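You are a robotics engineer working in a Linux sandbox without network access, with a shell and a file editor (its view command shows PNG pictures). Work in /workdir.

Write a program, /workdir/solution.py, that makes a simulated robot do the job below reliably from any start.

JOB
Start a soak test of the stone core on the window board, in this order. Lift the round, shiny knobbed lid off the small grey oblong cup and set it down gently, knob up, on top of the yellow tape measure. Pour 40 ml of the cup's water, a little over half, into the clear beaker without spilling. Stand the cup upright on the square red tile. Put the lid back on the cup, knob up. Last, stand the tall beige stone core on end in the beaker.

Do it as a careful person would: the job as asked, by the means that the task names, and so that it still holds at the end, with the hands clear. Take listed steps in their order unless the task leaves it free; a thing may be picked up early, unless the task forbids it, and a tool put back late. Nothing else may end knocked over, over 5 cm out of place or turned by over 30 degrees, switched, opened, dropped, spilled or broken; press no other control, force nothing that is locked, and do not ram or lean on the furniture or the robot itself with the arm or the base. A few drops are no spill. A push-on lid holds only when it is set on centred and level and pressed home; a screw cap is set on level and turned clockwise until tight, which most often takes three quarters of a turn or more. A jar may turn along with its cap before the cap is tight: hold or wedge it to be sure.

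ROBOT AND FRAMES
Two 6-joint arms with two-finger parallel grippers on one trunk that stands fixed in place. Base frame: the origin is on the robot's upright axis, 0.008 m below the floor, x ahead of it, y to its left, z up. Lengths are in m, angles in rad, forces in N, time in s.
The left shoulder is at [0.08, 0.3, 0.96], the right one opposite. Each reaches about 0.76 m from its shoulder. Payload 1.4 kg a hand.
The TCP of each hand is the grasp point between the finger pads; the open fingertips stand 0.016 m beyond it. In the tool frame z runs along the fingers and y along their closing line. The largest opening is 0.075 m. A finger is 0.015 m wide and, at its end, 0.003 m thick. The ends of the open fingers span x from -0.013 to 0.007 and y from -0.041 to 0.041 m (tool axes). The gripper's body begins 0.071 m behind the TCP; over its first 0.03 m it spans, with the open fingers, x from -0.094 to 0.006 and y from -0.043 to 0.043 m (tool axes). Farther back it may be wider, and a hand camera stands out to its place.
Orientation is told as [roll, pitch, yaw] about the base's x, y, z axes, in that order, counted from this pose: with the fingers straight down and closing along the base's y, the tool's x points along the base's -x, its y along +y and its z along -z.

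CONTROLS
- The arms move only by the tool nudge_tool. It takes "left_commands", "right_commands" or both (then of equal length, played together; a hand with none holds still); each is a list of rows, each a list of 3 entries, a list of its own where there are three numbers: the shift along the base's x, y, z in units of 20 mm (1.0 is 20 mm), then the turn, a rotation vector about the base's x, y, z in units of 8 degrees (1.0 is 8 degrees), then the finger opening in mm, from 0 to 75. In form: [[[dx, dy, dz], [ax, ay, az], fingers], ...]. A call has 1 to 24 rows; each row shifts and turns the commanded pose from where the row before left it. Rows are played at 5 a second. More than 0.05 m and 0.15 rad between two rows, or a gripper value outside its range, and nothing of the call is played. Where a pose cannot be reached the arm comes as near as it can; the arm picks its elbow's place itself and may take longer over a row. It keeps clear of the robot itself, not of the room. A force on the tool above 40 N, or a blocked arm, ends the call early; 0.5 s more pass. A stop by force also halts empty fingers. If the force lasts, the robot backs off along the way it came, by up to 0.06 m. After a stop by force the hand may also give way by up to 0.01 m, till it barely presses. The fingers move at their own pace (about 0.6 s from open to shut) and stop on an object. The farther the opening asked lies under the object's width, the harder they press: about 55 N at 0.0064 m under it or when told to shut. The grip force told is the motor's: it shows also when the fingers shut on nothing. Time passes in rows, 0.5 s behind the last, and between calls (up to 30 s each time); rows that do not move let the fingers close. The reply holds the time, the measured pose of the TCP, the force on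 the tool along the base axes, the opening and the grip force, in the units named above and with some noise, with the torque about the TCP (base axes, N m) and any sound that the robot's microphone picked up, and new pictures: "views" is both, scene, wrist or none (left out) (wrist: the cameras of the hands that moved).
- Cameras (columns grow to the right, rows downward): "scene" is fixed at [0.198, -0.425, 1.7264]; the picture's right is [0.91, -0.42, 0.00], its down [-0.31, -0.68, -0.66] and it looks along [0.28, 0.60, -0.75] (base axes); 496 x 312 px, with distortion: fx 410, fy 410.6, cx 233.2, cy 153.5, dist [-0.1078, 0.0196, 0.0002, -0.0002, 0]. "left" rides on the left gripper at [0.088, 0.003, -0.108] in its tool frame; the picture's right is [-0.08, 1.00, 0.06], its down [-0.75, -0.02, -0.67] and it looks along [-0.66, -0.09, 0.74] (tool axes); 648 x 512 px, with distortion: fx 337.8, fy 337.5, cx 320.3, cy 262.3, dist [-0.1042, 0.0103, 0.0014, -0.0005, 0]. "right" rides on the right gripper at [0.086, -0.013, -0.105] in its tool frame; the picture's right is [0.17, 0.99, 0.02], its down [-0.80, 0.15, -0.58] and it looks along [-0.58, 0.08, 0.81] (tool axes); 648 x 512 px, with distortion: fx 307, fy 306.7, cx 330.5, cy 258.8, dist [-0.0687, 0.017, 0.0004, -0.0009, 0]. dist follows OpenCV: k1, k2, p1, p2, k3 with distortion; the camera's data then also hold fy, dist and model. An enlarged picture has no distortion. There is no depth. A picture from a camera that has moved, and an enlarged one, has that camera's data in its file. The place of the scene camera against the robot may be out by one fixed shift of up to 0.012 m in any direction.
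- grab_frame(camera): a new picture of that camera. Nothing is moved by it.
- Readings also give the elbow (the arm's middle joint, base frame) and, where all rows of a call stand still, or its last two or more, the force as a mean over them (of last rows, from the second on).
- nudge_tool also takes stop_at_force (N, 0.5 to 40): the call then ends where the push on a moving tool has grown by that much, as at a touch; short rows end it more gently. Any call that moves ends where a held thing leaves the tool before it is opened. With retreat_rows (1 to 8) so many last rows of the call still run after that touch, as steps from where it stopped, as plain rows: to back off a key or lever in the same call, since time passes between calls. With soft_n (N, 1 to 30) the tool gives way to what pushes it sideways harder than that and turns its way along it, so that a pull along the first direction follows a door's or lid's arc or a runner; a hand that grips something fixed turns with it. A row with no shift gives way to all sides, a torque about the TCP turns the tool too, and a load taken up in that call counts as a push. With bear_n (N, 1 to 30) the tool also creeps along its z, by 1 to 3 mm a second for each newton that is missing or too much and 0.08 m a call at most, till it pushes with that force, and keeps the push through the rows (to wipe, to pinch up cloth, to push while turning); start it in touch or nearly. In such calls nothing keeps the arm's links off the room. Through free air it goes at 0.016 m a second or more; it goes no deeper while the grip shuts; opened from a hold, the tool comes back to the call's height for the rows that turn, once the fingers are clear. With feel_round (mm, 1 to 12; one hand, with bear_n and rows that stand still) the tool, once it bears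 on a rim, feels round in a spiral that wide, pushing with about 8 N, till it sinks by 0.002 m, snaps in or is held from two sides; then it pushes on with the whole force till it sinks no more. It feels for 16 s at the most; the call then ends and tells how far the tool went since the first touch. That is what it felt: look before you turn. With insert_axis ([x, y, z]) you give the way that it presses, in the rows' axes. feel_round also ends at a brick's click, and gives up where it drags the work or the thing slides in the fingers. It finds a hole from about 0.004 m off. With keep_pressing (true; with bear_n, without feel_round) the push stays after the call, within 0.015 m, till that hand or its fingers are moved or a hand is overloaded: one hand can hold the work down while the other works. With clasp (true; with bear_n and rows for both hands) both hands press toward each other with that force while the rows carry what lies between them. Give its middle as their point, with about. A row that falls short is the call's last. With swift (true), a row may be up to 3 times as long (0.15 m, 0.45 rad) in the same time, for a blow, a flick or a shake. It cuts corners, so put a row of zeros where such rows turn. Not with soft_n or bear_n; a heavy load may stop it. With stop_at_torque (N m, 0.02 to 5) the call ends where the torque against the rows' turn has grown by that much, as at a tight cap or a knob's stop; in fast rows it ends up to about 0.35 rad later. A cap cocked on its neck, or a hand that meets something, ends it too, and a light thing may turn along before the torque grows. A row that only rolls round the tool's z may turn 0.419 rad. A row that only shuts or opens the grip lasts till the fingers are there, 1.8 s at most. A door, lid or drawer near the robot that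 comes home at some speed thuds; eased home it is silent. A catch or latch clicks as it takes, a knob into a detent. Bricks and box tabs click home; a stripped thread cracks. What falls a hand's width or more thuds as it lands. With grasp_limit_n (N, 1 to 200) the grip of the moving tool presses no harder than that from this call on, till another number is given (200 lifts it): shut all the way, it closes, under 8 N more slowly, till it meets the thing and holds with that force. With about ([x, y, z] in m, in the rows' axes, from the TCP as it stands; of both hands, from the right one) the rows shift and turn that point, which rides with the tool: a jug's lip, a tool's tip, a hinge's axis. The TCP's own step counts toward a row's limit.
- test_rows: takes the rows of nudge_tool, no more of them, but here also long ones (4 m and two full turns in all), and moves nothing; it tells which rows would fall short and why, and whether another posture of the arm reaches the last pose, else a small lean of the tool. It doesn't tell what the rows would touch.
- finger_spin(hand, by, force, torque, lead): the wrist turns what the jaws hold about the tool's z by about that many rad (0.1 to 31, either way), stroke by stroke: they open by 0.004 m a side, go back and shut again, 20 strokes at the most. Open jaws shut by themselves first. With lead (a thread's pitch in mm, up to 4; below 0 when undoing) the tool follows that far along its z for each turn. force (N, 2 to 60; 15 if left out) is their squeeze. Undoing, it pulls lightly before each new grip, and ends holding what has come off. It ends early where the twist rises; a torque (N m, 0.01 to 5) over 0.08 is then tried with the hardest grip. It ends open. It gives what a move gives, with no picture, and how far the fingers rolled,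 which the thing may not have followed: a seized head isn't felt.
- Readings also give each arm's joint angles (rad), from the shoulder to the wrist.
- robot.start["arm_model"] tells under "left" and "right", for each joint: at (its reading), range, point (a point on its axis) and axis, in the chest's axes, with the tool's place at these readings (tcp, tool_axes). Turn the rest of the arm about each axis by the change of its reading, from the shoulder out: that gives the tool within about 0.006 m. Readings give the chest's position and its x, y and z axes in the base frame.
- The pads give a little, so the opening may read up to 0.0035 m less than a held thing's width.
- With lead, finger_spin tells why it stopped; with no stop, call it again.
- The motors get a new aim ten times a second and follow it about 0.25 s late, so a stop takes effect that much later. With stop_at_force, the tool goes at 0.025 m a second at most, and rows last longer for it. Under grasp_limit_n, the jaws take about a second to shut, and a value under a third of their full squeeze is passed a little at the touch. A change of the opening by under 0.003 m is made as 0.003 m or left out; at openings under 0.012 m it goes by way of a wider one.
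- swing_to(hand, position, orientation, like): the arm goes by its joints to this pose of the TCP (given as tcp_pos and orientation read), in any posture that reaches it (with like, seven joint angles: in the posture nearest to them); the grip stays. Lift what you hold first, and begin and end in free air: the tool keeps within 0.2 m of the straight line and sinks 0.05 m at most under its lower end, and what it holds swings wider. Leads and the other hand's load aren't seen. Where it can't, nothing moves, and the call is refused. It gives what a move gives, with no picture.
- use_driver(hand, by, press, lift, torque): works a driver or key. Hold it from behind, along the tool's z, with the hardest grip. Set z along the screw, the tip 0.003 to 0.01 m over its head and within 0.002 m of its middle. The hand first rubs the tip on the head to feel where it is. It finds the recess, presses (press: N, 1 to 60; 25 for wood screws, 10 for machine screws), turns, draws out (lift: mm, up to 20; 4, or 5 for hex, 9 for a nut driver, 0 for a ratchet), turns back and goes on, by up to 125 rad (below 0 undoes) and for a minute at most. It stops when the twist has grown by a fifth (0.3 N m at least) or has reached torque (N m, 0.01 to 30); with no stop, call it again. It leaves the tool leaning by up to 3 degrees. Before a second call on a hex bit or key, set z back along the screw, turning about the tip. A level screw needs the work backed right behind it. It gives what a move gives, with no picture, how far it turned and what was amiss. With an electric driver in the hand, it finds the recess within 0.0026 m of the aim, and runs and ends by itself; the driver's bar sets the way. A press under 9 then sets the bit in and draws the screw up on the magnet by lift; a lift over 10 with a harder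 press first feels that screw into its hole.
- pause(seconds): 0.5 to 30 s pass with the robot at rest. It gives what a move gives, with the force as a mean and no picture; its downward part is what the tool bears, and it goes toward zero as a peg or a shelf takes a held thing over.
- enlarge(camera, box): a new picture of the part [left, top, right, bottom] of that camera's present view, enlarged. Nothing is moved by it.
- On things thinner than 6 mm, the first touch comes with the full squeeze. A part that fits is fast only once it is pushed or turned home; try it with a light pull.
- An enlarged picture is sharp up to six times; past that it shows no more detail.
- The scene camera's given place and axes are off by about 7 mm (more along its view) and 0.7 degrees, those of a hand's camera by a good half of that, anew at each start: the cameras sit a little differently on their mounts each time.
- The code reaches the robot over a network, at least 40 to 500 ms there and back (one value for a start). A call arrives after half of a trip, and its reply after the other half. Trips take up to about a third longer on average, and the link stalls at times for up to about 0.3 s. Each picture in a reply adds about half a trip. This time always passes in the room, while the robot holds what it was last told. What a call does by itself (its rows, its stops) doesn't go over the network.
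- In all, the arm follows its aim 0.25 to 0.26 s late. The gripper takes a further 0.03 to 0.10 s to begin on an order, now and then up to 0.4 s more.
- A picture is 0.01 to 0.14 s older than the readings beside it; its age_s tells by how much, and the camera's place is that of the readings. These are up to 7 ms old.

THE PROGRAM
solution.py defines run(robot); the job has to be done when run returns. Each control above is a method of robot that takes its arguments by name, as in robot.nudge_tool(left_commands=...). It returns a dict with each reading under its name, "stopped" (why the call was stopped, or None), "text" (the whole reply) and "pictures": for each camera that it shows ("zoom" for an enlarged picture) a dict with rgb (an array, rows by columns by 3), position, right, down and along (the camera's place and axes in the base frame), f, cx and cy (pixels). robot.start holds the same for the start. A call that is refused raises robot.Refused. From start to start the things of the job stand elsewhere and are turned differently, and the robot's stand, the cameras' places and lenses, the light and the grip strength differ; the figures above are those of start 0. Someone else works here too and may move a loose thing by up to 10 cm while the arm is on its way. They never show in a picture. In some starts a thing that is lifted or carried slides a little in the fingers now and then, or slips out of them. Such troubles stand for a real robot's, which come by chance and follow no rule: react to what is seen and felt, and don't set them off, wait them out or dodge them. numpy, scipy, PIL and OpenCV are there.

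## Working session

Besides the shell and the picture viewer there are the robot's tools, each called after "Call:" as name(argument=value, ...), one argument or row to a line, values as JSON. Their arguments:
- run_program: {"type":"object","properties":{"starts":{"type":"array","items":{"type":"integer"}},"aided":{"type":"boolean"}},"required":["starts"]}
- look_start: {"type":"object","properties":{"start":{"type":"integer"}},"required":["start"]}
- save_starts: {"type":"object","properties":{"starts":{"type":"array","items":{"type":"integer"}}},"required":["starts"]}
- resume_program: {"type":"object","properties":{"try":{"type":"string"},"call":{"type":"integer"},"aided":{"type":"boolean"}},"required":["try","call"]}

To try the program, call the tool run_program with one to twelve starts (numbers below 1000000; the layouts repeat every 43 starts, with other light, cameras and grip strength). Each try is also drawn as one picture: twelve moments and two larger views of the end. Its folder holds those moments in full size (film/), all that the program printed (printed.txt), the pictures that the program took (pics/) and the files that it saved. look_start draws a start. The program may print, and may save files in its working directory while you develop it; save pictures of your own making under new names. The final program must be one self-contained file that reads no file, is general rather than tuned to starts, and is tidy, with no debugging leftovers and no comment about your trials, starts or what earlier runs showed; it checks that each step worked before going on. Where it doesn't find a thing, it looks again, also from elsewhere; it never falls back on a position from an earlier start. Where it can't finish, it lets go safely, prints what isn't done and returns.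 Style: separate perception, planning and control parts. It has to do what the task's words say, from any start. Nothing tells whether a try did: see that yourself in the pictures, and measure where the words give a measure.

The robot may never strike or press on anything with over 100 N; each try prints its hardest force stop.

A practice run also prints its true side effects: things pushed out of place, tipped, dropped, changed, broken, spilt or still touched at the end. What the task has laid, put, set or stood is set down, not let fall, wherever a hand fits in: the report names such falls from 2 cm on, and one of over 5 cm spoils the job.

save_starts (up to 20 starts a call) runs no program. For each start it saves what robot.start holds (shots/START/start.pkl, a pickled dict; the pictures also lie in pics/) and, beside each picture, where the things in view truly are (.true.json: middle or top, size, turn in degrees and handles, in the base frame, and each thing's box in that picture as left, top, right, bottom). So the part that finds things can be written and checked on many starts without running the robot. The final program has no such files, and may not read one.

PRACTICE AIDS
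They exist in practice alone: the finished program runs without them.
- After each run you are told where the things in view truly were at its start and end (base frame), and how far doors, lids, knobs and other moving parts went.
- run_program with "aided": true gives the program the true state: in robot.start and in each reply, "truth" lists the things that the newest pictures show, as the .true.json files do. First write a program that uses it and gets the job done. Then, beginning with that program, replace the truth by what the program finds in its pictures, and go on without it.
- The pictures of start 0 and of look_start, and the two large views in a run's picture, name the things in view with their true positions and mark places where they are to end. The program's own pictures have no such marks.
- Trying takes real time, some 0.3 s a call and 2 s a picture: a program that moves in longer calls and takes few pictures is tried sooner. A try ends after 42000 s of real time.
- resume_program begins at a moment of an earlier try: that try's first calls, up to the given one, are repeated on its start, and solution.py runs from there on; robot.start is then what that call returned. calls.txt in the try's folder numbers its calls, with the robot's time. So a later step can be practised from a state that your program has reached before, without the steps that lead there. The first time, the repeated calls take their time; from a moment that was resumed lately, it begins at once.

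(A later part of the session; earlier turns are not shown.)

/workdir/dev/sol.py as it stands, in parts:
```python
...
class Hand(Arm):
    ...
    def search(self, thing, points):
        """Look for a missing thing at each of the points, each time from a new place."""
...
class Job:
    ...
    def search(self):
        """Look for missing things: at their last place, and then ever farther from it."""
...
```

Call:
run_program(
  starts=[173,182,184,185,186,187,188,189],
  aided=true,
)

```text
start 173: the program ran to its end; ended at 318 s after 183 calls; force stops 0; side effects: none; picture: runs/027_start173/film.png
truly, at the start (base frame, m): plug middle [0.44, 0.013, 0.949], turned -112.0 degrees; tape measure middle [0.493, 0.134, 0.887], turned 108.0 degrees; gauging cup middle [0.44, 0.013, 0.898], turned -112.0 degrees; test beaker middle [0.515, 0.258, 0.905], turned -1.0 degrees; lifted quarry tile middle [0.465, 0.485, 0.87], turned -172.0 degrees; stone core middle [0.558, -0.023, 0.933], turned 1.0 degrees; yellow card middle [0.423, -0.098, 0.861], its own corners [[0.395, -0.074, 0.86], [0.401, -0.128, 0.86], [0.451, -0.123, 0.86], [0.445, -0.068, 0.86]], 100% lying open; scrap of red barrier tape middle [0.526, -0.14, 0.866], its own corners [[0.446, -0.143, 0.86], [0.464, -0.191, 0.864], [0.607, -0.137, 0.862], [0.59, -0.091, 0.86]], 81% lying open; laser level middle [0.428, 0.674, 0.981], turned -98.0 degrees
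truly, at the end (base frame, m): plug middle [0.469, 0.488, 0.969], turned -63.0 degrees; tape measure middle [0.493, 0.134, 0.887], turned 108.0 degrees; gauging cup middle [0.469, 0.488, 0.918], turned -110.0 degrees; test beaker middle [0.515, 0.258, 0.905], turned -1.0 degrees; lifted quarry tile middle [0.465, 0.485, 0.87], turned -172.0 degrees; stone core middle [0.52, 0.255, 0.937], turned 33.0 degrees; laser level middle [0.428, 0.674, 0.981], turned -98.0 degrees; tape measure hook middle [0.48, 0.173, 0.873], slid to -0.0 (shut 0.0, open 0.072)
truly, parts that move: tape measure hook slides from 0 (shut) to 72 (open) mm: -0 at the start, -0 to -0 on the way, -0 at the end; front window right casement turns from 0 (shut) to 75 (open) degrees: 0 at the start, 0 to 0 on the way, 0 at the end; laser level head turns from 0 (shut) to 360 (open) degrees: 0 at the start, 0 to 0 on the way, 0 at the end; laser level power button slides from 0 (shut) to 3 (open) mm: -0 at the start, -0 to -0 on the way, -0 at the end
Done: find the things
Done: set the lid on the tape measure
Poured 39.2 ml of 111.3 ml.
Done: pour 40 ml into the beaker and stand the cup on the tile
Done: put the lid back on the cup
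Trouble: the left arm stopped: stopped in row 4 (left hand): the held thing left the tool; the commanded pose is now the measured one
Done: stand the core in the beaker
Done: check that all still stands in its place

start 182: the program ran to its end; ended at 229 s after 167 calls; force stops 0; side effects: none; picture: runs/027_start182/film.png
truly, at the start (base frame, m): plug middle [0.43, 0.017, 0.96], turned -152.0 degrees; tape measure middle [0.386, 0.147, 0.898], turned 106.0 degrees; gauging cup middle [0.43, 0.017, 0.909], turned -152.0 degrees; test beaker middle [0.531, 0.221, 0.917], turned -116.0 degrees; lifted quarry tile middle [0.458, 0.414, 0.882], turned -166.0 degrees; stone core middle [0.552, -0.044, 0.944], turned 63.0 degrees; yellow card middle [0.399, -0.108, 0.873], its own corners [[0.372, -0.082, 0.872], [0.377, -0.137, 0.872], [0.426, -0.133, 0.872], [0.422, -0.078, 0.872]], 100% lying open; scrap of red barrier tape middle [0.502, -0.153, 0.877], its own corners [[0.421, -0.153, 0.872], [0.437, -0.202, 0.876], [0.582, -0.153, 0.874], [0.567, -0.106, 0.872]], 81% lying open; laser level middle [0.43, 0.664, 0.992], turned -100.0 degrees
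truly, at the end (base frame, m): plug middle [0.463, 0.414, 0.98], turned -102.0 degrees; tape measure middle [0.386, 0.147, 0.898], turned 106.0 degrees; gauging cup middle [0.461, 0.416, 0.929], turned -170.0 degrees; test beaker middle [0.531, 0.221, 0.917], turned -116.0 degrees; lifted quarry tile middle [0.458, 0.414, 0.882], turned -166.0 degrees; stone core middle [0.532, 0.219, 0.948], turned 73.0 degrees; laser level head middle [0.435, 0.663, 1.027], turned to 0.0 degrees (shut 0.0, open 360.0); laser level middle [0.43, 0.664, 0.992], turned -100.0 degrees; tape measure hook middle [0.375, 0.185, 0.884], slid to -0.0 (shut 0.0, open 0.069); yellow card middle [0.399, -0.108, 0.873], its own corners [[0.372, -0.082, 0.872], [0.377, -0.137, 0.872], [0.426, -0.133, 0.872], [0.422, -0.078, 0.872]], 100% lying open
truly, parts that move: tape measure hook slides from 0 (shut) to 69 (open) mm: -0 at the start, -0 to -0 on the way, -0 at the end; front window right casement turns from 0 (shut) to 75 (open) degrees: 0 at the start, 0 to 0 on the way, 0 at the end; laser level head turns from 0 (shut) to 360 (open) degrees: 0 at the start, 0 to 0 on the way, 0 at the end
Done: find the things
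Done: set the lid on the tape measure
Trouble: the cup has slid in the fingers
Poured 40.8 ml of 112.9 ml.
Done: pour 40 ml into the beaker and stand the cup on the tile
Done: put the lid back on the cup
Done: stand the core in the beaker
Done: check that all still stands in its place

start 184: the program ran to its end; ended at 245 s after 135 calls; force stops 0; side effects: none; picture: runs/027_start184/film.png
truly, at the start (base frame, m): plug middle [0.473, -0.109, 0.958], turned 142.0 degrees; tape measure middle [0.504, 0.096, 0.896], turned -158.0 degrees; gauging cup middle [0.473, -0.109, 0.907], turned 142.0 degrees; test beaker middle [0.657, 0.09, 0.914], turned -77.0 degrees; lifted quarry tile middle [0.595, 0.274, 0.879], turned -88.0 degrees; stone core middle [0.658, -0.065, 0.942], turned 17.0 degrees; yellow card middle [0.463, -0.205, 0.87], its own corners [[0.441, -0.175, 0.87], [0.435, -0.229, 0.87], [0.485, -0.235, 0.87], [0.491, -0.18, 0.87]], 100% lying open; tape measure hook middle [0.466, 0.08, 0.882], slid to -0.0 (shut 0.0, open 0.072); scrap of red barrier tape middle [0.556, -0.267, 0.875], its own corners [[0.476, -0.253, 0.87], [0.484, -0.304, 0.873], [0.635, -0.282, 0.872], [0.628, -0.233, 0.87]], 81% lying open; laser level middle [0.631, 0.549, 0.99], turned -110.0 degrees
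truly, at the end (base frame, m): plug middle [0.592, 0.274, 0.978], turned -178.0 degrees; tape measure middle [0.506, 0.095, 0.896], turned -159.0 degrees; gauging cup middle [0.592, 0.274, 0.927], turned 180.0 degrees; test beaker middle [0.656, 0.09, 0.914], turned -77.0 degrees; lifted quarry tile middle [0.595, 0.274, 0.879], turned -88.0 degrees; stone core middle [0.658, 0.088, 0.946], turned -2.0 degrees; yellow card middle [0.463, -0.205, 0.87], its own corners [[0.441, -0.175, 0.87], [0.435, -0.229, 0.87], [0.485, -0.235, 0.87], [0.491, -0.18, 0.87]], 100% lying open; scrap of red barrier tape middle [0.556, -0.267, 0.875], its own corners [[0.476, -0.253, 0.87], [0.484, -0.304, 0.873], [0.635, -0.282, 0.872], [0.628, -0.233, 0.87]], 81% lying open; laser level middle [0.631, 0.549, 0.99], turned -110.0 degrees
truly, parts that move: tape measure hook slides from 0 (shut) to 72 (open) mm: -0 at the start, -0 to -0 on the way, -0 at the end; laser level power button slides from 0 (shut) to 3 (open) mm: -0 at the start, -0 to -0 on the way, -0 at the end; laser level head turns from 0 (shut) to 360 (open) degrees: 0 at the start, 0 to 0 on the way, 0 at the end; front window right casement turns from 0 (shut) to 75 (open) degrees: 0 at the start, 0 to 0 on the way, 0 at the end
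Done: find the things
Done: set the lid on the tape measure
Poured 40.8 ml of 112.9 ml.
Done: pour 40 ml into the beaker and stand the cup on the tile
Done: put the lid back on the cup
Done: stand the core in the beaker
Done: check that all still stands in its place

start 185: the program ran to its end; ended at 208 s after 146 calls; force stops 0; side effects: none; picture: runs/027_start185/film.png
truly, at the start (base frame, m): plug middle [0.543, 0.042, 0.947], turned 6.0 degrees; tape measure middle [0.414, 0.128, 0.885], turned 177.0 degrees; gauging cup middle [0.543, 0.042, 0.896], turned 6.0 degrees; test beaker middle [0.514, 0.296, 0.904], turned 28.0 degrees; lifted quarry tile middle [0.442, 0.425, 0.869], turned -88.0 degrees; stone core middle [0.53, -0.037, 0.931], turned -164.0 degrees; yellow card middle [0.396, -0.113, 0.86], its own corners [[0.369, -0.088, 0.859], [0.373, -0.143, 0.859], [0.423, -0.139, 0.859], [0.419, -0.084, 0.859]], 100% lying open; tape measure hook middle [0.374, 0.131, 0.871], slid to -0.0 (shut 0.0, open 0.07); scrap of red barrier tape middle [0.498, -0.16, 0.864], its own corners [[0.417, -0.159, 0.859], [0.433, -0.208, 0.863], [0.578, -0.161, 0.861], [0.563, -0.113, 0.859]], 81% lying open; laser level middle [0.434, 0.658, 0.979], turned -100.0 degrees
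truly, at the end (base frame, m): plug middle [0.445, 0.429, 0.967], turned -3.0 degrees; tape measure middle [0.414, 0.128, 0.885], turned 177.0 degrees; gauging cup middle [0.444, 0.427, 0.916], turned 41.0 degrees; test beaker middle [0.514, 0.296, 0.904], turned 28.0 degrees; lifted quarry tile middle [0.442, 0.425, 0.869], turned -88.0 degrees; stone core middle [0.519, 0.296, 0.935], turned -134.0 degrees; laser level middle [0.434, 0.658, 0.979], turned -100.0 degrees; yellow card middle [0.396, -0.113, 0.86], its own corners [[0.369, -0.088, 0.859], [0.373, -0.143, 0.859], [0.423, -0.139, 0.859], [0.419, -0.084, 0.859]], 100% lying open
truly, parts that move: tape measure hook slides from 0 (shut) to 70 (open) mm: -0 at the start, -0 to -0 on the way, -0 at the end; front window right casement turns from 0 (shut) to 75 (open) degrees: 0 at the start, 0 to 0 on the way, 0 at the end; laser level head turns from 0 (shut) to 360 (open) degrees: 0 at the start, 0 to 0 on the way, 0 at the end; front window left casement turns from 0 (shut) to 75 (open) degrees: 0 at the start, 0 to 0 on the way, 0 at the end
Done: find the things
Done: set the lid on the tape measure
Poured 38.4 ml of 110.6 ml.
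Done: pour 40 ml into the beaker and stand the cup on the tile
Done: put the lid back on the cup
Done: stand the core in the beaker
Done: check that all still stands in its place

start 186: the program ran to its end; ended at 190 s after 139 calls; force stops 0; side effects: none; picture: runs/027_start186/film.png
truly, at the start (base frame, m): plug middle [0.469, 0.058, 0.947], turned 106.0 degrees; tape measure middle [0.387, 0.013, 0.885], turned 91.0 degrees; gauging cup middle [0.469, 0.058, 0.896], turned 106.0 degrees; test beaker middle [0.523, 0.183, 0.904], turned 105.0 degrees; lifted quarry tile middle [0.43, 0.363, 0.869], turned -158.0 degrees; stone core middle [0.573, -0.025, 0.931], turned -87.0 degrees; yellow card middle [0.41, -0.143, 0.86], its own corners [[0.383, -0.117, 0.859], [0.386, -0.172, 0.859], [0.436, -0.169, 0.859], [0.433, -0.114, 0.859]], 100% lying open; scrap of red barrier tape middle [0.511, -0.191, 0.864], its own corners [[0.43, -0.189, 0.859], [0.445, -0.238, 0.863], [0.591, -0.193, 0.861], [0.577, -0.145, 0.859]], 81% lying open; tape measure hook middle [0.387, 0.053, 0.871], slid to -0.0 (shut 0.0, open 0.069); laser level middle [0.459, 0.628, 0.979], turned -101.0 degrees
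truly, at the end (base frame, m): plug middle [0.433, 0.366, 0.967], turned 154.0 degrees; tape measure middle [0.388, 0.013, 0.885], turned 91.0 degrees; gauging cup middle [0.433, 0.365, 0.916], turned -169.0 degrees; test beaker middle [0.523, 0.183, 0.904], turned 105.0 degrees; lifted quarry tile middle [0.43, 0.363, 0.869], turned -158.0 degrees; stone core middle [0.524, 0.181, 0.935], turned -87.0 degrees; laser level middle [0.459, 0.628, 0.979], turned -101.0 degrees; yellow card middle [0.41, -0.143, 0.86], its own corners [[0.383, -0.117, 0.859], [0.386, -0.172, 0.859], [0.436, -0.169, 0.859], [0.433, -0.114, 0.859]], 100% lying open; scrap of red barrier tape middle [0.511, -0.191, 0.864], its own corners [[0.43, -0.189, 0.859], [0.445, -0.238, 0.863], [0.591, -0.193, 0.861], [0.577, -0.145, 0.859]], 81% lying open
truly, parts that move: tape measure hook slides from 0 (shut) to 69 (open) mm: -0 at the start, -0 to -0 on the way, -0 at the end; laser level head turns from 0 (shut) to 360 (open) degrees: 0 at the start, 0 to 0 on the way, 0 at the end; front window left casement turns from 0 (shut) to 75 (open) degrees: 0 at the start, 0 to 0 on the way, 0 at the end; laser level power button slides from 0 (shut) to 3 (open) mm: -0 at the start, -0 to -0 on the way, -0 at the end; front window right casement turns from 0 (shut) to 75 (open) degrees: 0 at the start, 0 to 0 on the way, 0 at the end
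Done: find the things
Done: set the lid on the tape measure
Poured 40.8 ml of 112.9 ml.
Done: pour 40 ml into the beaker and stand the cup on the tile
Trouble: the left arm stopped: stopped in row 5 (left hand): the held thing left the tool; the commanded pose is now the measured one
Done: put the lid back on the cup
Done: stand the core in the beaker
Done: check that all still stands in its place

start 187: the program ran to its end; ended at 214 s after 152 calls; force stops 0; side effects: none; picture: runs/027_start187/film.png
truly, at the start (base frame, m): plug middle [0.411, -0.022, 0.947], turned -148.0 degrees; tape measure middle [0.426, 0.194, 0.886], turned -91.0 degrees; gauging cup middle [0.411, -0.022, 0.896], turned -148.0 degrees; test beaker middle [0.525, 0.216, 0.904], turned -50.0 degrees; lifted quarry tile middle [0.408, 0.385, 0.869], turned -3.0 degrees; stone core middle [0.553, -0.005, 0.931], turned -80.0 degrees; yellow card middle [0.418, -0.102, 0.86], its own corners [[0.39, -0.078, 0.859], [0.397, -0.132, 0.859], [0.447, -0.126, 0.859], [0.44, -0.072, 0.859]], 100% lying open; scrap of red barrier tape middle [0.523, -0.143, 0.864], its own corners [[0.442, -0.147, 0.859], [0.461, -0.194, 0.863], [0.603, -0.139, 0.861], [0.586, -0.093, 0.859]], 81% lying open; laser level middle [0.415, 0.67, 0.979], turned -97.0 degrees; laser level head middle [0.42, 0.67, 1.014], turned to 0.0 degrees (shut 0.0, open 360.0)
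truly, at the end (base frame, m): plug middle [0.412, 0.385, 0.967], turned -108.0 degrees; tape measure middle [0.426, 0.194, 0.886], turned -91.0 degrees; gauging cup middle [0.412, 0.386, 0.916], turned -171.0 degrees; test beaker middle [0.525, 0.216, 0.904], turned -50.0 degrees; lifted quarry tile middle [0.408, 0.385, 0.869], turned -3.0 degrees; stone core middle [0.528, 0.215, 0.935], turned -70.0 degrees; laser level head middle [0.42, 0.67, 1.014], turned to 0.0 degrees (shut 0.0, open 360.0); laser level middle [0.415, 0.67, 0.979], turned -97.0 degrees
truly, parts that move: laser level head turns from 0 (shut) to 360 (open) degrees: 0 at the start, 0 to 0 on the way, 0 at the end; front window right casement turns from 0 (shut) to 75 (open) degrees: 0 at the start, 0 to 0 on the way, 0 at the end; tape measure hook slides from 0 (shut) to 73 (open) mm: -0 at the start, -0 to -0 on the way, -0 at the end; laser level power button slides from 0 (shut) to 3 (open) mm: -0 at the start, -0 to -0 on the way, -0 at the end
Done: find the things
Done: set the lid on the tape measure
Poured 39.2 ml of 111.3 ml.
Done: pour 40 ml into the beaker and stand the cup on the tile
Done: put the lid back on the cup
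Done: stand the core in the beaker
Done: check that all still stands in its place

start 188: the program ran to its end; ended at 216 s after 126 calls; force stops 0; side effects: none; picture: runs/027_start188/film.png
truly, at the start (base frame, m): plug middle [0.458, 0.04, 0.957], turned -128.0 degrees; tape measure middle [0.44, 0.239, 0.895], turned -31.0 degrees; gauging cup middle [0.485, 0.049, 0.906], turned 19.0 degrees; test beaker middle [0.564, 0.306, 0.914], turned -149.0 degrees; lifted quarry tile middle [0.467, 0.473, 0.879], turned 123.0 degrees; stone core middle [0.586, 0.102, 0.941], turned 15.0 degrees; yellow card middle [0.429, -0.06, 0.87], its own corners [[0.401, -0.035, 0.869], [0.407, -0.09, 0.869], [0.457, -0.084, 0.869], [0.45, -0.029, 0.869]], 100% lying open; scrap of red barrier tape middle [0.533, -0.1, 0.874], its own corners [[0.452, -0.104, 0.869], [0.471, -0.152, 0.873], [0.613, -0.097, 0.871], [0.596, -0.051, 0.869]], 81% lying open; laser level middle [0.428, 0.713, 0.989], turned -97.0 degrees
truly, at the end (base frame, m): plug middle [0.468, 0.473, 0.977], turned -79.0 degrees; tape measure middle [0.44, 0.239, 0.895], turned -32.0 degrees; gauging cup middle [0.467, 0.473, 0.926], turned 20.0 degrees; test beaker middle [0.564, 0.306, 0.914], turned -149.0 degrees; lifted quarry tile middle [0.467, 0.473, 0.879], turned 123.0 degrees; stone core middle [0.567, 0.307, 0.945], turned 15.0 degrees; laser level head middle [0.432, 0.712, 1.024], turned to 0.0 degrees (shut 0.0, open 360.0); laser level middle [0.428, 0.713, 0.989], turned -97.0 degrees
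truly, parts that move: laser level head turns from 0 (shut) to 360 (open) degrees: 0 at the start, 0 to 0 on the way, 0 at the end; front window right casement turns from 0 (shut) to 75 (open) degrees: 0 at the start, 0 to 0 on the way, 0 at the end; tape measure hook slides from 0 (shut) to 71 (open) mm: -0 at the start, -0 to -0 on the way, -0 at the end; laser level power button slides from 0 (shut) to 3 (open) mm: -0 at the start, -0 to -0 on the way, -0 at the end
Done: find the things
Done: set the lid on the tape measure
Poured 40.8 ml of 112.1 ml.
Done: pour 40 ml into the beaker and stand the cup on the tile
Done: put the lid back on the cup
Done: stand the core in the beaker
Done: check that all still stands in its place

start 189: the program ran to its end; ended at 226 s after 164 calls; force stops 0; side effects: none; picture: runs/027_start189/film.png
truly, at the start (base frame, m): plug middle [0.478, -0.09, 0.951], turned 42.0 degrees; tape measure middle [0.517, 0.047, 0.889], turned -179.0 degrees; gauging cup middle [0.478, -0.09, 0.9], turned 42.0 degrees; test beaker middle [0.584, 0.149, 0.907], turned 166.0 degrees; lifted quarry tile middle [0.605, 0.333, 0.872], turned 112.0 degrees; stone core middle [0.63, -0.053, 0.935], turned 94.0 degrees; yellow card middle [0.469, -0.194, 0.863], its own corners [[0.447, -0.164, 0.862], [0.442, -0.219, 0.862], [0.492, -0.223, 0.862], [0.497, -0.168, 0.862]], 100% lying open; scrap of red barrier tape middle [0.563, -0.255, 0.868], its own corners [[0.483, -0.242, 0.862], [0.492, -0.293, 0.866], [0.642, -0.268, 0.864], [0.635, -0.219, 0.862]], 81% lying open; laser level middle [0.624, 0.563, 0.983], turned -109.0 degrees
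truly, at the end (base frame, m): plug middle [0.607, 0.334, 0.971], turned 80.0 degrees; tape measure middle [0.517, 0.047, 0.889], turned -179.0 degrees; gauging cup middle [0.605, 0.334, 0.92], turned 0.0 degrees; test beaker middle [0.584, 0.149, 0.907], turned 166.0 degrees; lifted quarry tile middle [0.605, 0.333, 0.872], turned 112.0 degrees; stone core middle [0.585, 0.147, 0.939], turned 73.0 degrees; yellow card middle [0.469, -0.194, 0.863], its own corners [[0.447, -0.164, 0.862], [0.442, -0.219, 0.862], [0.492, -0.223, 0.862], [0.497, -0.168, 0.862]], 100% lying open; laser level middle [0.624, 0.563, 0.983], turned -109.0 degrees
truly, parts that move: tape measure hook slides from 0 (shut) to 71 (open) mm: -0 at the start, -0 to -0 on the way, -0 at the end; laser level power button slides from 0 (shut) to 3 (open) mm: -0 at the start, -0 to -0 on the way, -0 at the end; laser level head turns from 0 (shut) to 360 (open) degrees: 0 at the start, 0 to 0 on the way, 0 at the end; front window right casement turns from 0 (shut) to 75 (open) degrees: 0 at the start, 0 to 0 on the way, 0 at the end
Done: find the things
Done: set the lid on the tape measure
Poured 40.0 ml of 111.3 ml.
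Done: pour 40 ml into the beaker and stand the cup on the tile
Done: put the lid back on the cup
Done: stand the core in the beaker
Done: check that all still stands in its place
```

```bash
cd /workdir; cat > tmp/an.py <<'EOF'
import sys,glob,re,numpy as np
for f in sorted(glob.glob(f'runs/{int(sys.argv[1]):03d}_*/trace.txt')):
    L=open(f).read().split('\n'); big=[]; step=''
    for l in L:
        if '>>' in l: step=' '.join(l.split()[3:6]).replace(' cpu','')
        m=re.search(r'mv . \d+ at .* err \[([^]]*)\] \[([^]]*)\]',l)
        if m:
            e=np.linalg.norm([float(x) for x in m[1].split()])
            if e>9.5: big.append(f'{l.split()[0][1:]}:{e:.0f}({step})')
    print(f[5:-10],'moves:',*[''.join(w[:2] for w in l.split()[4:6])+'>'+l.split(' to ')[1][:3] for l in L if '== move' in l],'| big',*big[:5],'|',*[l[:90] for l in L if 'TRUE MOVE' in l][:3],*re.findall(r'\?\w+ \d+/\d+',' '.join(L))[:4])
EOF
python3 tmp/an.py 25; python3 tmp/an.py 26; python3 tmp/an.py 27; grep -B9 "TROUBLE in pour" runs/027_start182/trace.txt | cut -c1-230
```

```text
025_start113 moves: leli>tap lecu>til leli>cup leco>bea | big |
025_start174 moves: leli>tap lecu>til leli>cup leco>bea | big |
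025_start175 moves: leli>tap lecu>spo lecu>spo lecu>til leli>cup leco>bea | big |
025_start177 moves: leli>tap ricu>spo lecu>til leli>cup leco>bea | big |
025_start181 moves: leli>tap lecu>til leli>cup leco>bea | big 102:19(left take core) |
025_start197 moves: leli>tap lecu>til leli>cup leco>bea | big |
025_start199 moves: leli>tap lecu>til leli>cup leco>bea | big |
025_start203 moves: leli>tap lecu>til lecu>til lecu>til ricu>spo lecu>til lecu>spo | big | ?cup 100/40 ?cup 100/35 ?cup 98/25 ?cup 100/19
026_start172 moves: leli>tap ricu>spo lecu>spo lecu>til leli>cup leco>bea | big | [113 165s] !! TRUE MOVE plug [0.431, 0.081, 0.938] [0.434, 0.085, 0.938] 0
026_start173 moves: leli>tap leli>tap leli>tap leli>tap leli>tap leli>tap leli>tap | big | ?core 60/20 ?core 62/17 ?core 60/35 ?core 59/38
026_start176 moves: leli>tap lecu>til leli>cup leco>bea | big |
026_start178 moves: leli>tap ricu>spo ricu>spo lecu>til leli>cup rico>spo leco>bea | big 31:10(left take lid) 163:13(right take core) 182:10(left take core) | ?lid 54/47
026_start179 moves: leli>tap lecu>til leli>cup leco>bea leco>bea | big |
026_start180 moves: leli>tap ricu>spo lecu>til leli>cup leco>bea | big |
026_start182 moves: leli>tap lecu>til leli>cup leco>bea | big |
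026_start183 moves: leli>tap ricu>spo lecu>til lecu>til leli>cup rico>spo leco>bea | big 149:11(right take core) 180:12(left inspect beaker) |
027_start173 moves: leli>tap ricu>spo lecu>til leli>cup leco>bea leco>bea | big 139:11(left take core) |
027_start182 moves: leli>tap lecu>til lecu>til leli>cup leco>bea | big |
027_start184 moves: leli>tap lecu>til leli>cup leco>bea | big |
027_start185 moves: leli>tap leco>spo lecu>til leli>cup leco>bea | big |
027_start186 moves: leli>tap lecu>til leli>cup leli>cup leco>bea | big |
027_start187 moves: leli>tap ricu>spo lecu>til leli>cup leco>bea | big |
027_start188 moves: leli>tap lecu>til leli>cup leco>bea | big |
027_start189 moves: leli>tap ricu>spo lecu>til leli>cup leco>bea | big 143:12(left inspect beaker) |
```

Call:
run_program(
  starts=[190,191,192,193,194,195,196,198],
  aided=true,
)

```text
start 190: the program ran to its end; ended at 207 s after 136 calls; force stops 0; side effects: none; picture: runs/028_start190/film.png
truly, at the start (base frame, m): plug middle [0.444, 0.106, 0.95], turned -18.0 degrees; tape measure middle [0.394, 0.222, 0.888], turned 64.0 degrees; gauging cup middle [0.444, 0.106, 0.899], turned -18.0 degrees; test beaker middle [0.52, 0.316, 0.907], turned 54.0 degrees; lifted quarry tile middle [0.482, 0.467, 0.871], turned 25.0 degrees; stone core middle [0.596, -0.002, 0.934], turned -153.0 degrees; tape measure hook middle [0.411, 0.259, 0.874], slid to -0.0 (shut 0.0, open 0.07); yellow card middle [0.434, -0.097, 0.862], its own corners [[0.406, -0.073, 0.862], [0.413, -0.127, 0.862], [0.462, -0.121, 0.862], [0.456, -0.067, 0.862]], 100% lying open; scrap of red barrier tape middle [0.538, -0.138, 0.867], its own corners [[0.458, -0.142, 0.862], [0.476, -0.19, 0.866],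 [0.619, -0.135, 0.864], [0.602, -0.089, 0.862]], 81% lying open; laser level middle [0.434, 0.675, 0.982], turned -97.0 degrees; laser level head middle [0.439, 0.675, 1.016], turned to 0.0 degrees (shut 0.0, open 360.0)
truly, at the end (base frame, m): plug middle [0.485, 0.469, 0.97], turned 32.0 degrees; tape measure middle [0.394, 0.222, 0.888], turned 64.0 degrees; gauging cup middle [0.485, 0.469, 0.919], turned 21.0 degrees; test beaker middle [0.52, 0.316, 0.907], turned 54.0 degrees; lifted quarry tile middle [0.482, 0.467, 0.871], turned 25.0 degrees; stone core middle [0.522, 0.316, 0.938], turned -155.0 degrees; laser level head middle [0.439, 0.675, 1.016], turned to 0.0 degrees (shut 0.0, open 360.0); laser level middle [0.434, 0.675, 0.982], turned -97.0 degrees
truly, parts that move: tape measure hook slides from 0 (shut) to 70 (open) mm: -0 at the start, -0 to -0 on the way, -0 at the end; laser level head turns from 0 (shut) to 360 (open) degrees: 0 at the start, 0 to 0 on the way, 0 at the end; front window right casement turns from 0 (shut) to 75 (open) degrees: 0 at the start, 0 to 0 on the way, 0 at the end; front window left casement turns from 0 (shut) to 75 (open) degrees: 0 at the start, 0 to 0 on the way, 0 at the end
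Done: find the things
Done: set the lid on the tape measure
Poured 40.0 ml of 111.3 ml.
Done: pour 40 ml into the beaker and stand the cup on the tile
Done: put the lid back on the cup
Trouble: the left arm stopped: stopped in row 4 (left hand): the held thing left the tool; the commanded pose is now the measured one
Done: stand the core in the beaker
Done: check that all still stands in its place

start 191: the program ran to its end; ended at 190 s after 133 calls; force stops 0; side effects: none; picture: runs/028_start191/film.png
truly, at the start (base frame, m): plug middle [0.402, -0.035, 0.95], turned -11.0 degrees; tape measure middle [0.359, 0.125, 0.888], turned -122.0 degrees; gauging cup middle [0.402, -0.035, 0.899], turned -11.0 degrees; test beaker middle [0.476, 0.082, 0.906], turned -33.0 degrees; lifted quarry tile middle [0.463, 0.309, 0.871], turned -20.0 degrees; stone core middle [0.507, -0.039, 0.934], turned 41.0 degrees; scrap of red barrier tape middle [0.444, -0.217, 0.867], its own corners [[0.363, -0.207, 0.862], [0.374, -0.258, 0.865], [0.524, -0.227, 0.864], [0.514, -0.178, 0.862]], 84% lying open; yellow card middle [0.346, -0.163, 0.862], its own corners [[0.322, -0.135, 0.862], [0.321, -0.19, 0.862], [0.371, -0.191, 0.862], [0.372, -0.136, 0.862]], 100% lying open; laser level middle [0.453, 0.602, 0.982], turned -105.0 degrees
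truly, at the end (base frame, m): plug middle [0.466, 0.308, 0.97], turned 38.0 degrees; tape measure middle [0.359, 0.125, 0.888], turned -122.0 degrees; gauging cup middle [0.467, 0.309, 0.919], turned 0.0 degrees; test beaker middle [0.476, 0.082, 0.906], turned -33.0 degrees; lifted quarry tile middle [0.463, 0.309, 0.871], turned -20.0 degrees; stone core middle [0.478, 0.08, 0.938], turned 21.0 degrees; yellow card middle [0.346, -0.163, 0.862], its own corners [[0.322, -0.135, 0.862], [0.321, -0.19, 0.862], [0.371, -0.191, 0.862], [0.372, -0.136, 0.862]], 100% lying open; scrap of red barrier tape middle [0.444, -0.217, 0.867], its own corners [[0.363, -0.206, 0.863], [0.374, -0.258, 0.865], [0.524, -0.227, 0.865], [0.514, -0.178, 0.862]], 85% lying open
truly, parts that move: tape measure hook slides from 0 (shut) to 71 (open) mm: -0 at the start, -0 to -0 on the way, -0 at the end; laser level head turns from 0 (shut) to 360 (open) degrees: 0 at the start, 0 to 0 on the way, 0 at the end; front window left casement turns from 0 (shut) to 75 (open) degrees: 0 at the start, 0 to 0 on the way, 0 at the end; front window right casement turns from 0 (shut) to 75 (open) degrees: 0 at the start, 0 to 0 on the way, 0 at the end
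Done: find the things
Done: set the lid on the tape measure
Poured 40.8 ml of 112.1 ml.
Done: pour 40 ml into the beaker and stand the cup on the tile
Done: put the lid back on the cup
Done: stand the core in the beaker
Done: check that all still stands in its place

start 192: the program ran to its end; ended at 244 s after 170 calls; force stops 0; side effects: none; picture: runs/028_start192/film.png
truly, at the start (base frame, m): plug middle [0.391, -0.025, 0.945], turned -88.0 degrees; tape measure middle [0.504, 0.116, 0.883], turned 92.0 degrees; gauging cup middle [0.391, -0.025, 0.894], turned -88.0 degrees; test beaker middle [0.503, 0.215, 0.901], turned -88.0 degrees; lifted quarry tile middle [0.523, 0.351, 0.866], turned 69.0 degrees; stone core middle [0.602, 0.003, 0.929], turned 177.0 degrees; yellow card middle [0.406, -0.123, 0.857], its own corners [[0.383, -0.093, 0.857], [0.379, -0.148, 0.857], [0.429, -0.152, 0.857], [0.433, -0.098, 0.857]], 100% lying open; scrap of red barrier tape middle [0.5, -0.184, 0.862], its own corners [[0.42, -0.171, 0.857], [0.429, -0.222, 0.86], [0.579, -0.197, 0.859], [0.571, -0.148, 0.857]], 81% lying open; laser level middle [0.559, 0.634, 0.977], turned -109.0 degrees; laser level head middle [0.563, 0.633, 1.011], turned to 0.0 degrees (shut 0.0, open 360.0)
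truly, at the end (base frame, m): plug middle [0.521, 0.354, 0.965], turned -34.0 degrees; tape measure middle [0.504, 0.116, 0.883], turned 92.0 degrees; gauging cup middle [0.521, 0.354, 0.914], turned 1.0 degrees; test beaker middle [0.503, 0.215, 0.901], turned -88.0 degrees; lifted quarry tile middle [0.523, 0.351, 0.866], turned 69.0 degrees; stone core middle [0.505, 0.218, 0.933], turned -167.0 degrees; laser level head middle [0.563, 0.633, 1.011], turned to 0.0 degrees (shut 0.0, open 360.0); laser level middle [0.559, 0.634, 0.977], turned -109.0 degrees; tape measure hook middle [0.503, 0.157, 0.869], slid to -0.0 (shut 0.0, open 0.072); yellow card middle [0.406, -0.123, 0.857], its own corners [[0.383, -0.093, 0.857], [0.379, -0.148, 0.857], [0.429, -0.152, 0.857], [0.433, -0.098, 0.857]], 100% lying open
truly, parts that move: laser level head turns from 0 (shut) to 360 (open) degrees: 0 at the start, 0 to 0 on the way, 0 at the end; tape measure hook slides from 0 (shut) to 72 (open) mm: -0 at the start, -0 to -0 on the way, -0 at the end; laser level power button slides from 0 (shut) to 3 (open) mm: -0 at the start, -0 to -0 on the way, -0 at the end; front window right casement turns from 0 (shut) to 75 (open) degrees: 0 at the start, 0 to 0 on the way, 0 at the end
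Done: find the things
Done: set the lid on the tape measure
Trouble: the cup slid in the fingers
Poured 41.6 ml of 112.9 ml.
Done: pour 40 ml into the beaker and stand the cup on the tile
Done: put the lid back on the cup
Trouble: the left arm stopped: stopped in row 4 (left hand): the held thing left the tool; the commanded pose is now the measured one
Done: stand the core in the beaker
Done: check that all still stands in its place

start 193: the program ran to its end; ended at 196 s after 128 calls; force stops 0; side effects: none; picture: runs/028_start193/film.png
truly, at the start (base frame, m): plug middle [0.462, 0.069, 0.944], turned -3.0 degrees; tape measure middle [0.338, 0.181, 0.882], turned 94.0 degrees; gauging cup middle [0.462, 0.069, 0.893], turned -3.0 degrees; test beaker middle [0.43, 0.25, 0.901], turned 18.0 degrees; lifted quarry tile middle [0.426, 0.448, 0.866], turned -93.0 degrees; stone core middle [0.519, -0.027, 0.928], turned -82.0 degrees; tape measure hook middle [0.336, 0.221, 0.868], slid to -0.0 (shut 0.0, open 0.071); yellow card middle [0.343, -0.066, 0.857], its own corners [[0.316, -0.04, 0.856], [0.32, -0.095, 0.856], [0.37, -0.091, 0.856], [0.366, -0.037, 0.856]], 100% lying open; laser level middle [0.381, 0.706, 0.976], turned -100.0 degrees; scrap of red barrier tape middle [0.445, -0.112, 0.861], its own corners [[0.364, -0.111, 0.856], [0.381, -0.16, 0.86], [0.525, -0.113, 0.858], [0.511, -0.065, 0.856]], 81% lying open
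truly, at the end (base frame, m): plug middle [0.424, 0.448, 0.964], turned 27.0 degrees; tape measure middle [0.339, 0.181, 0.882], turned 94.0 degrees; gauging cup middle [0.426, 0.449, 0.913], turned 50.0 degrees; test beaker middle [0.43, 0.25, 0.901], turned 18.0 degrees; lifted quarry tile middle [0.426, 0.448, 0.866], turned -93.0 degrees; stone core middle [0.433, 0.249, 0.932], turned -92.0 degrees; tape measure hook middle [0.336, 0.221, 0.868], slid to -0.0 (shut 0.0, open 0.071); laser level middle [0.381, 0.706, 0.976], turned -100.0 degrees
truly, parts that move: tape measure hook slides from 0 (shut) to 71 (open) mm: -0 at the start, -0 to -0 on the way, -0 at the end; front window right casement turns from 0 (shut) to 75 (open) degrees: 0 at the start, 0 to 0 on the way, 0 at the end; laser level head turns from 0 (shut) to 360 (open) degrees: 0 at the start, 0 to 0 on the way, 0 at the end
Done: find the things
Done: set the lid on the tape measure
Poured 39.2 ml of 110.6 ml.
Done: pour 40 ml into the beaker and stand the cup on the tile
Done: put the lid back on the cup
Done: stand the core in the beaker
Done: check that all still stands in its place

start 194: the program ran to its end; ended at 182 s after 133 calls; force stops 0; side effects: none; picture: runs/028_start194/film.png
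truly, at the start (base frame, m): plug middle [0.431, -0.068, 0.954], turned -180.0 degrees; tape measure middle [0.485, 0.09, 0.892], turned -7.0 degrees; gauging cup middle [0.431, -0.068, 0.903], turned -180.0 degrees; test beaker middle [0.512, 0.192, 0.911], turned -85.0 degrees; lifted quarry tile middle [0.45, 0.34, 0.876], turned 21.0 degrees; stone core middle [0.566, -0.143, 0.938], turned -1.0 degrees; yellow card middle [0.396, -0.162, 0.867], its own corners [[0.374, -0.133, 0.866], [0.369, -0.187, 0.866], [0.419, -0.192, 0.866], [0.424, -0.137, 0.866]], 100% lying open; scrap of red barrier tape middle [0.489, -0.224, 0.871], its own corners [[0.41, -0.211, 0.866], [0.418, -0.262, 0.87], [0.568, -0.239, 0.868], [0.561, -0.189, 0.866]], 81% lying open; laser level middle [0.56, 0.592, 0.986], turned -110.0 degrees
truly, at the end (base frame, m): plug middle [0.453, 0.337, 0.974], turned -140.0 degrees; tape measure middle [0.485, 0.091, 0.892], turned -7.0 degrees; gauging cup middle [0.454, 0.339, 0.923], turned -180.0 degrees; test beaker middle [0.512, 0.192, 0.911], turned -85.0 degrees; lifted quarry tile middle [0.45, 0.34, 0.876], turned 21.0 degrees; stone core middle [0.514, 0.19, 0.942], turned 9.0 degrees; laser level head middle [0.565, 0.591, 1.021], turned to 0.0 degrees (shut 0.0, open 360.0); laser level middle [0.56, 0.592, 0.986], turned -110.0 degrees; yellow card middle [0.396, -0.162, 0.867], its own corners [[0.374, -0.133, 0.866], [0.369, -0.187, 0.866], [0.419, -0.192, 0.866], [0.424, -0.137, 0.866]], 100% lying open; scrap of red barrier tape middle [0.489, -0.224, 0.871], its own corners [[0.41, -0.211, 0.866], [0.418, -0.262, 0.87], [0.568, -0.239, 0.868], [0.561, -0.189, 0.866]], 81% lying open
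truly, parts that move: laser level head turns from 0 (shut) to 360 (open) degrees: 0 at the start, 0 to 0 on the way, 0 at the end; laser level power button slides from 0 (shut) to 3 (open) mm: -0 at the start, -0 to -0 on the way, -0 at the end; front window right casement turns from 0 (shut) to 75 (open) degrees: 0 at the start, 0 to 0 on the way, 0 at the end
Done: find the things
Done: set the lid on the tape measure
Poured 40.0 ml of 112.1 ml.
Done: pour 40 ml into the beaker and stand the cup on the tile
Done: put the lid back on the cup
Done: stand the core in the beaker
Done: check that all still stands in its place

start 195: the program ran to its end; ended at 226 s after 163 calls; force stops 0; side effects: none; picture: runs/028_start195/film.png
truly, at the start (base frame, m): plug middle [0.541, -0.007, 0.95], turned -91.0 degrees; tape measure middle [0.575, 0.121, 0.888], turned -14.0 degrees; gauging cup middle [0.541, -0.007, 0.899], turned -91.0 degrees; test beaker middle [0.539, 0.23, 0.907], turned -39.0 degrees; lifted quarry tile middle [0.613, 0.45, 0.871], turned 4.0 degrees; stone core middle [0.663, -0.053, 0.934], turned 103.0 degrees; yellow card middle [0.498, -0.113, 0.862], its own corners [[0.474, -0.085, 0.862], [0.472, -0.14, 0.862], [0.522, -0.142, 0.862], [0.524, -0.087, 0.862]], 100% lying open; scrap of red barrier tape middle [0.594, -0.17, 0.867], its own corners [[0.514, -0.161, 0.862], [0.525, -0.211, 0.866], [0.674, -0.179, 0.864], [0.664, -0.131, 0.862]], 81% lying open; laser level middle [0.616, 0.65, 0.982], turned -106.0 degrees
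truly, at the end (base frame, m): plug middle [0.617, 0.45, 0.97], turned -52.0 degrees; tape measure middle [0.576, 0.121, 0.888], turned -14.0 degrees; gauging cup middle [0.616, 0.45, 0.919], turned 40.0 degrees; test beaker middle [0.539, 0.23, 0.907], turned -39.0 degrees; lifted quarry tile middle [0.613, 0.45, 0.871], turned 4.0 degrees; stone core middle [0.543, 0.229, 0.938], turned 124.0 degrees
truly, parts that move: laser level head turns from 0 (shut) to 360 (open) degrees: 0 at the start, 0 to 0 on the way, 0 at the end; laser level power button slides from 0 (shut) to 3 (open) mm: -0 at the start, -0 to -0 on the way, -0 at the end; front window right casement turns from 0 (shut) to 75 (open) degrees: 0 at the start, 0 to 0 on the way, 0 at the end
Done: find the things
Done: set the lid on the tape measure
Poured 40.0 ml of 111.3 ml.
Done: pour 40 ml into the beaker and stand the cup on the tile
Done: put the lid back on the cup
Done: stand the core in the beaker
Done: check that all still stands in its place

start 196: the program ran to its end; ended at 215 s after 132 calls; force stops 0; side effects: none; picture: runs/028_start196/film.png
truly, at the start (base frame, m): plug middle [0.442, 0.025, 0.96], turned 140.0 degrees; tape measure middle [0.512, 0.15, 0.898], turned 16.0 degrees; gauging cup middle [0.442, 0.025, 0.909], turned 140.0 degrees; test beaker middle [0.523, 0.25, 0.916], turned -75.0 degrees; lifted quarry tile middle [0.482, 0.431, 0.881], turned 117.0 degrees; stone core middle [0.613, 0.018, 0.944], turned -17.0 degrees; yellow card middle [0.43, -0.098, 0.872], its own corners [[0.406, -0.07, 0.871], [0.405, -0.125, 0.871], [0.455, -0.126, 0.871], [0.456, -0.071, 0.872]], 100% lying open; scrap of red barrier tape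 middle [0.527, -0.154, 0.877], its own corners [[0.447, -0.146, 0.871], [0.458, -0.196, 0.875], [0.607, -0.163, 0.874], [0.597, -0.114, 0.871]], 81% lying open; laser level power button middle [0.478, 0.684, 0.913], slid to -0.0 (shut 0.0, open 0.003); laser level middle [0.543, 0.666, 0.992], turned -106.0 degrees
truly, at the end (base frame, m): plug middle [0.478, 0.43, 0.98], turned -160.0 degrees; tape measure middle [0.512, 0.15, 0.898], turned 16.0 degrees; gauging cup middle [0.479, 0.431, 0.929], turned -160.0 degrees; test beaker middle [0.523, 0.25, 0.916], turned -75.0 degrees; lifted quarry tile middle [0.482, 0.431, 0.881], turned 117.0 degrees; stone core middle [0.525, 0.251, 0.948], turned -26.0 degrees; laser level power button middle [0.478, 0.684, 0.913], slid to -0.0 (shut 0.0, open 0.003); laser level head middle [0.548, 0.664, 1.026], turned to 0.0 degrees (shut 0.0, open 360.0); laser level middle [0.543, 0.666, 0.992], turned -106.0 degrees
truly, parts that move: laser level power button slides from 0 (shut) to 3 (open) mm: -0 at the start, -0 to -0 on the way, -0 at the end; laser level head turns from 0 (shut) to 360 (open) degrees: 0 at the start, 0 to 0 on the way, 0 at the end; front window right casement turns from 0 (shut) to 75 (open) degrees: 0 at the start, 0 to 0 on the way, 0 at the end
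Done: find the things
Done: set the lid on the tape measure
Poured 40.8 ml of 112.9 ml.
Done: pour 40 ml into the beaker and stand the cup on the tile
Done: put the lid back on the cup
Done: stand the core in the beaker
Done: check that all still stands in its place

start 198: the program ran to its end; ended at 335 s after 237 calls; force stops 0; side effects: core sample on the floor; picture: runs/028_start198/film.png
truly, at the start (base frame, m): plug middle [0.508, 0.053, 0.963], turned -72.0 degrees; tape measure middle [0.443, 0.161, 0.902], turned -3.0 degrees; gauging cup middle [0.508, 0.053, 0.912], turned -72.0 degrees; test beaker middle [0.515, 0.253, 0.92], turned -73.0 degrees; lifted quarry tile middle [0.439, 0.427, 0.884], turned 108.0 degrees; stone core middle [0.525, -0.048, 0.947], turned 175.0 degrees; laser level middle [0.488, 0.668, 0.995], turned -106.0 degrees; scrap of red barrier tape middle [0.47, -0.152, 0.88], its own corners [[0.39, -0.143, 0.875], [0.401, -0.193, 0.879], [0.55, -0.161, 0.877], [0.54, -0.112, 0.875]], 81% lying open; yellow card middle [0.374, -0.096, 0.875], its own corners [[0.349, -0.067, 0.875], [0.348, -0.122, 0.875], [0.398, -0.124, 0.875], [0.399, -0.069, 0.875]], 100% lying open
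truly, at the end (base frame, m): plug middle [0.439, 0.429, 0.983], turned -32.0 degrees; tape measure middle [0.443, 0.161, 0.902], turned -3.0 degrees; gauging cup middle [0.44, 0.429, 0.932], turned 20.0 degrees; test beaker middle [0.515, 0.253, 0.92], turned -73.0 degrees; lifted quarry tile middle [0.439, 0.427, 0.884], turned 108.0 degrees; laser level power button middle [0.423, 0.687, 0.916], slid to -0.0 (shut 0.0, open 0.003); laser level head middle [0.492, 0.667, 1.029], turned to 0.0 degrees (shut 0.0, open 360.0); laser level middle [0.488, 0.668, 0.995], turned -106.0 degrees; yellow card middle [0.374, -0.096, 0.875], its own corners [[0.349, -0.067, 0.875], [0.348, -0.122, 0.875], [0.398, -0.124, 0.875], [0.399, -0.069, 0.875]], 100% lying open; scrap of red barrier tape middle [0.47, -0.152, 0.88], its own corners [[0.39, -0.143, 0.875], [0.401, -0.193, 0.879], [0.55, -0.161, 0.877], [0.54, -0.112, 0.875]], 81% lying open
truly, parts that move: laser level head turns from 0 (shut) to 360 (open) degrees: 0 at the start, 0 to 0 on the way, 0 at the end; laser level power button slides from 0 (shut) to 3 (open) mm: -0 at the start, -0 to -0 on the way, -0 at the end; front window right casement turns from 0 (shut) to 75 (open) degrees: 0 at the start, 0 to 0 on the way, 0 at the end
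Done: find the things
Done: set the lid on the tape measure
Poured 40.0 ml of 112.1 ml.
Done: pour 40 ml into the beaker and stand the cup on the tile
Done: put the lid back on the cup
Trouble: the left arm stopped: stopped in row 10 (left hand): the held thing left the tool; the commanded pose is now the measured one
Trouble: no hand can bring the core to its place
Trouble: the core can't be found
Trouble: the core can't be found
Trouble: the core can't be found
Trouble: the core can't be found
Trouble: the core can't be found
Trouble: the core can't be found
NOT done: stand the core in the beaker
NOT done: check that all still stands in its place
```

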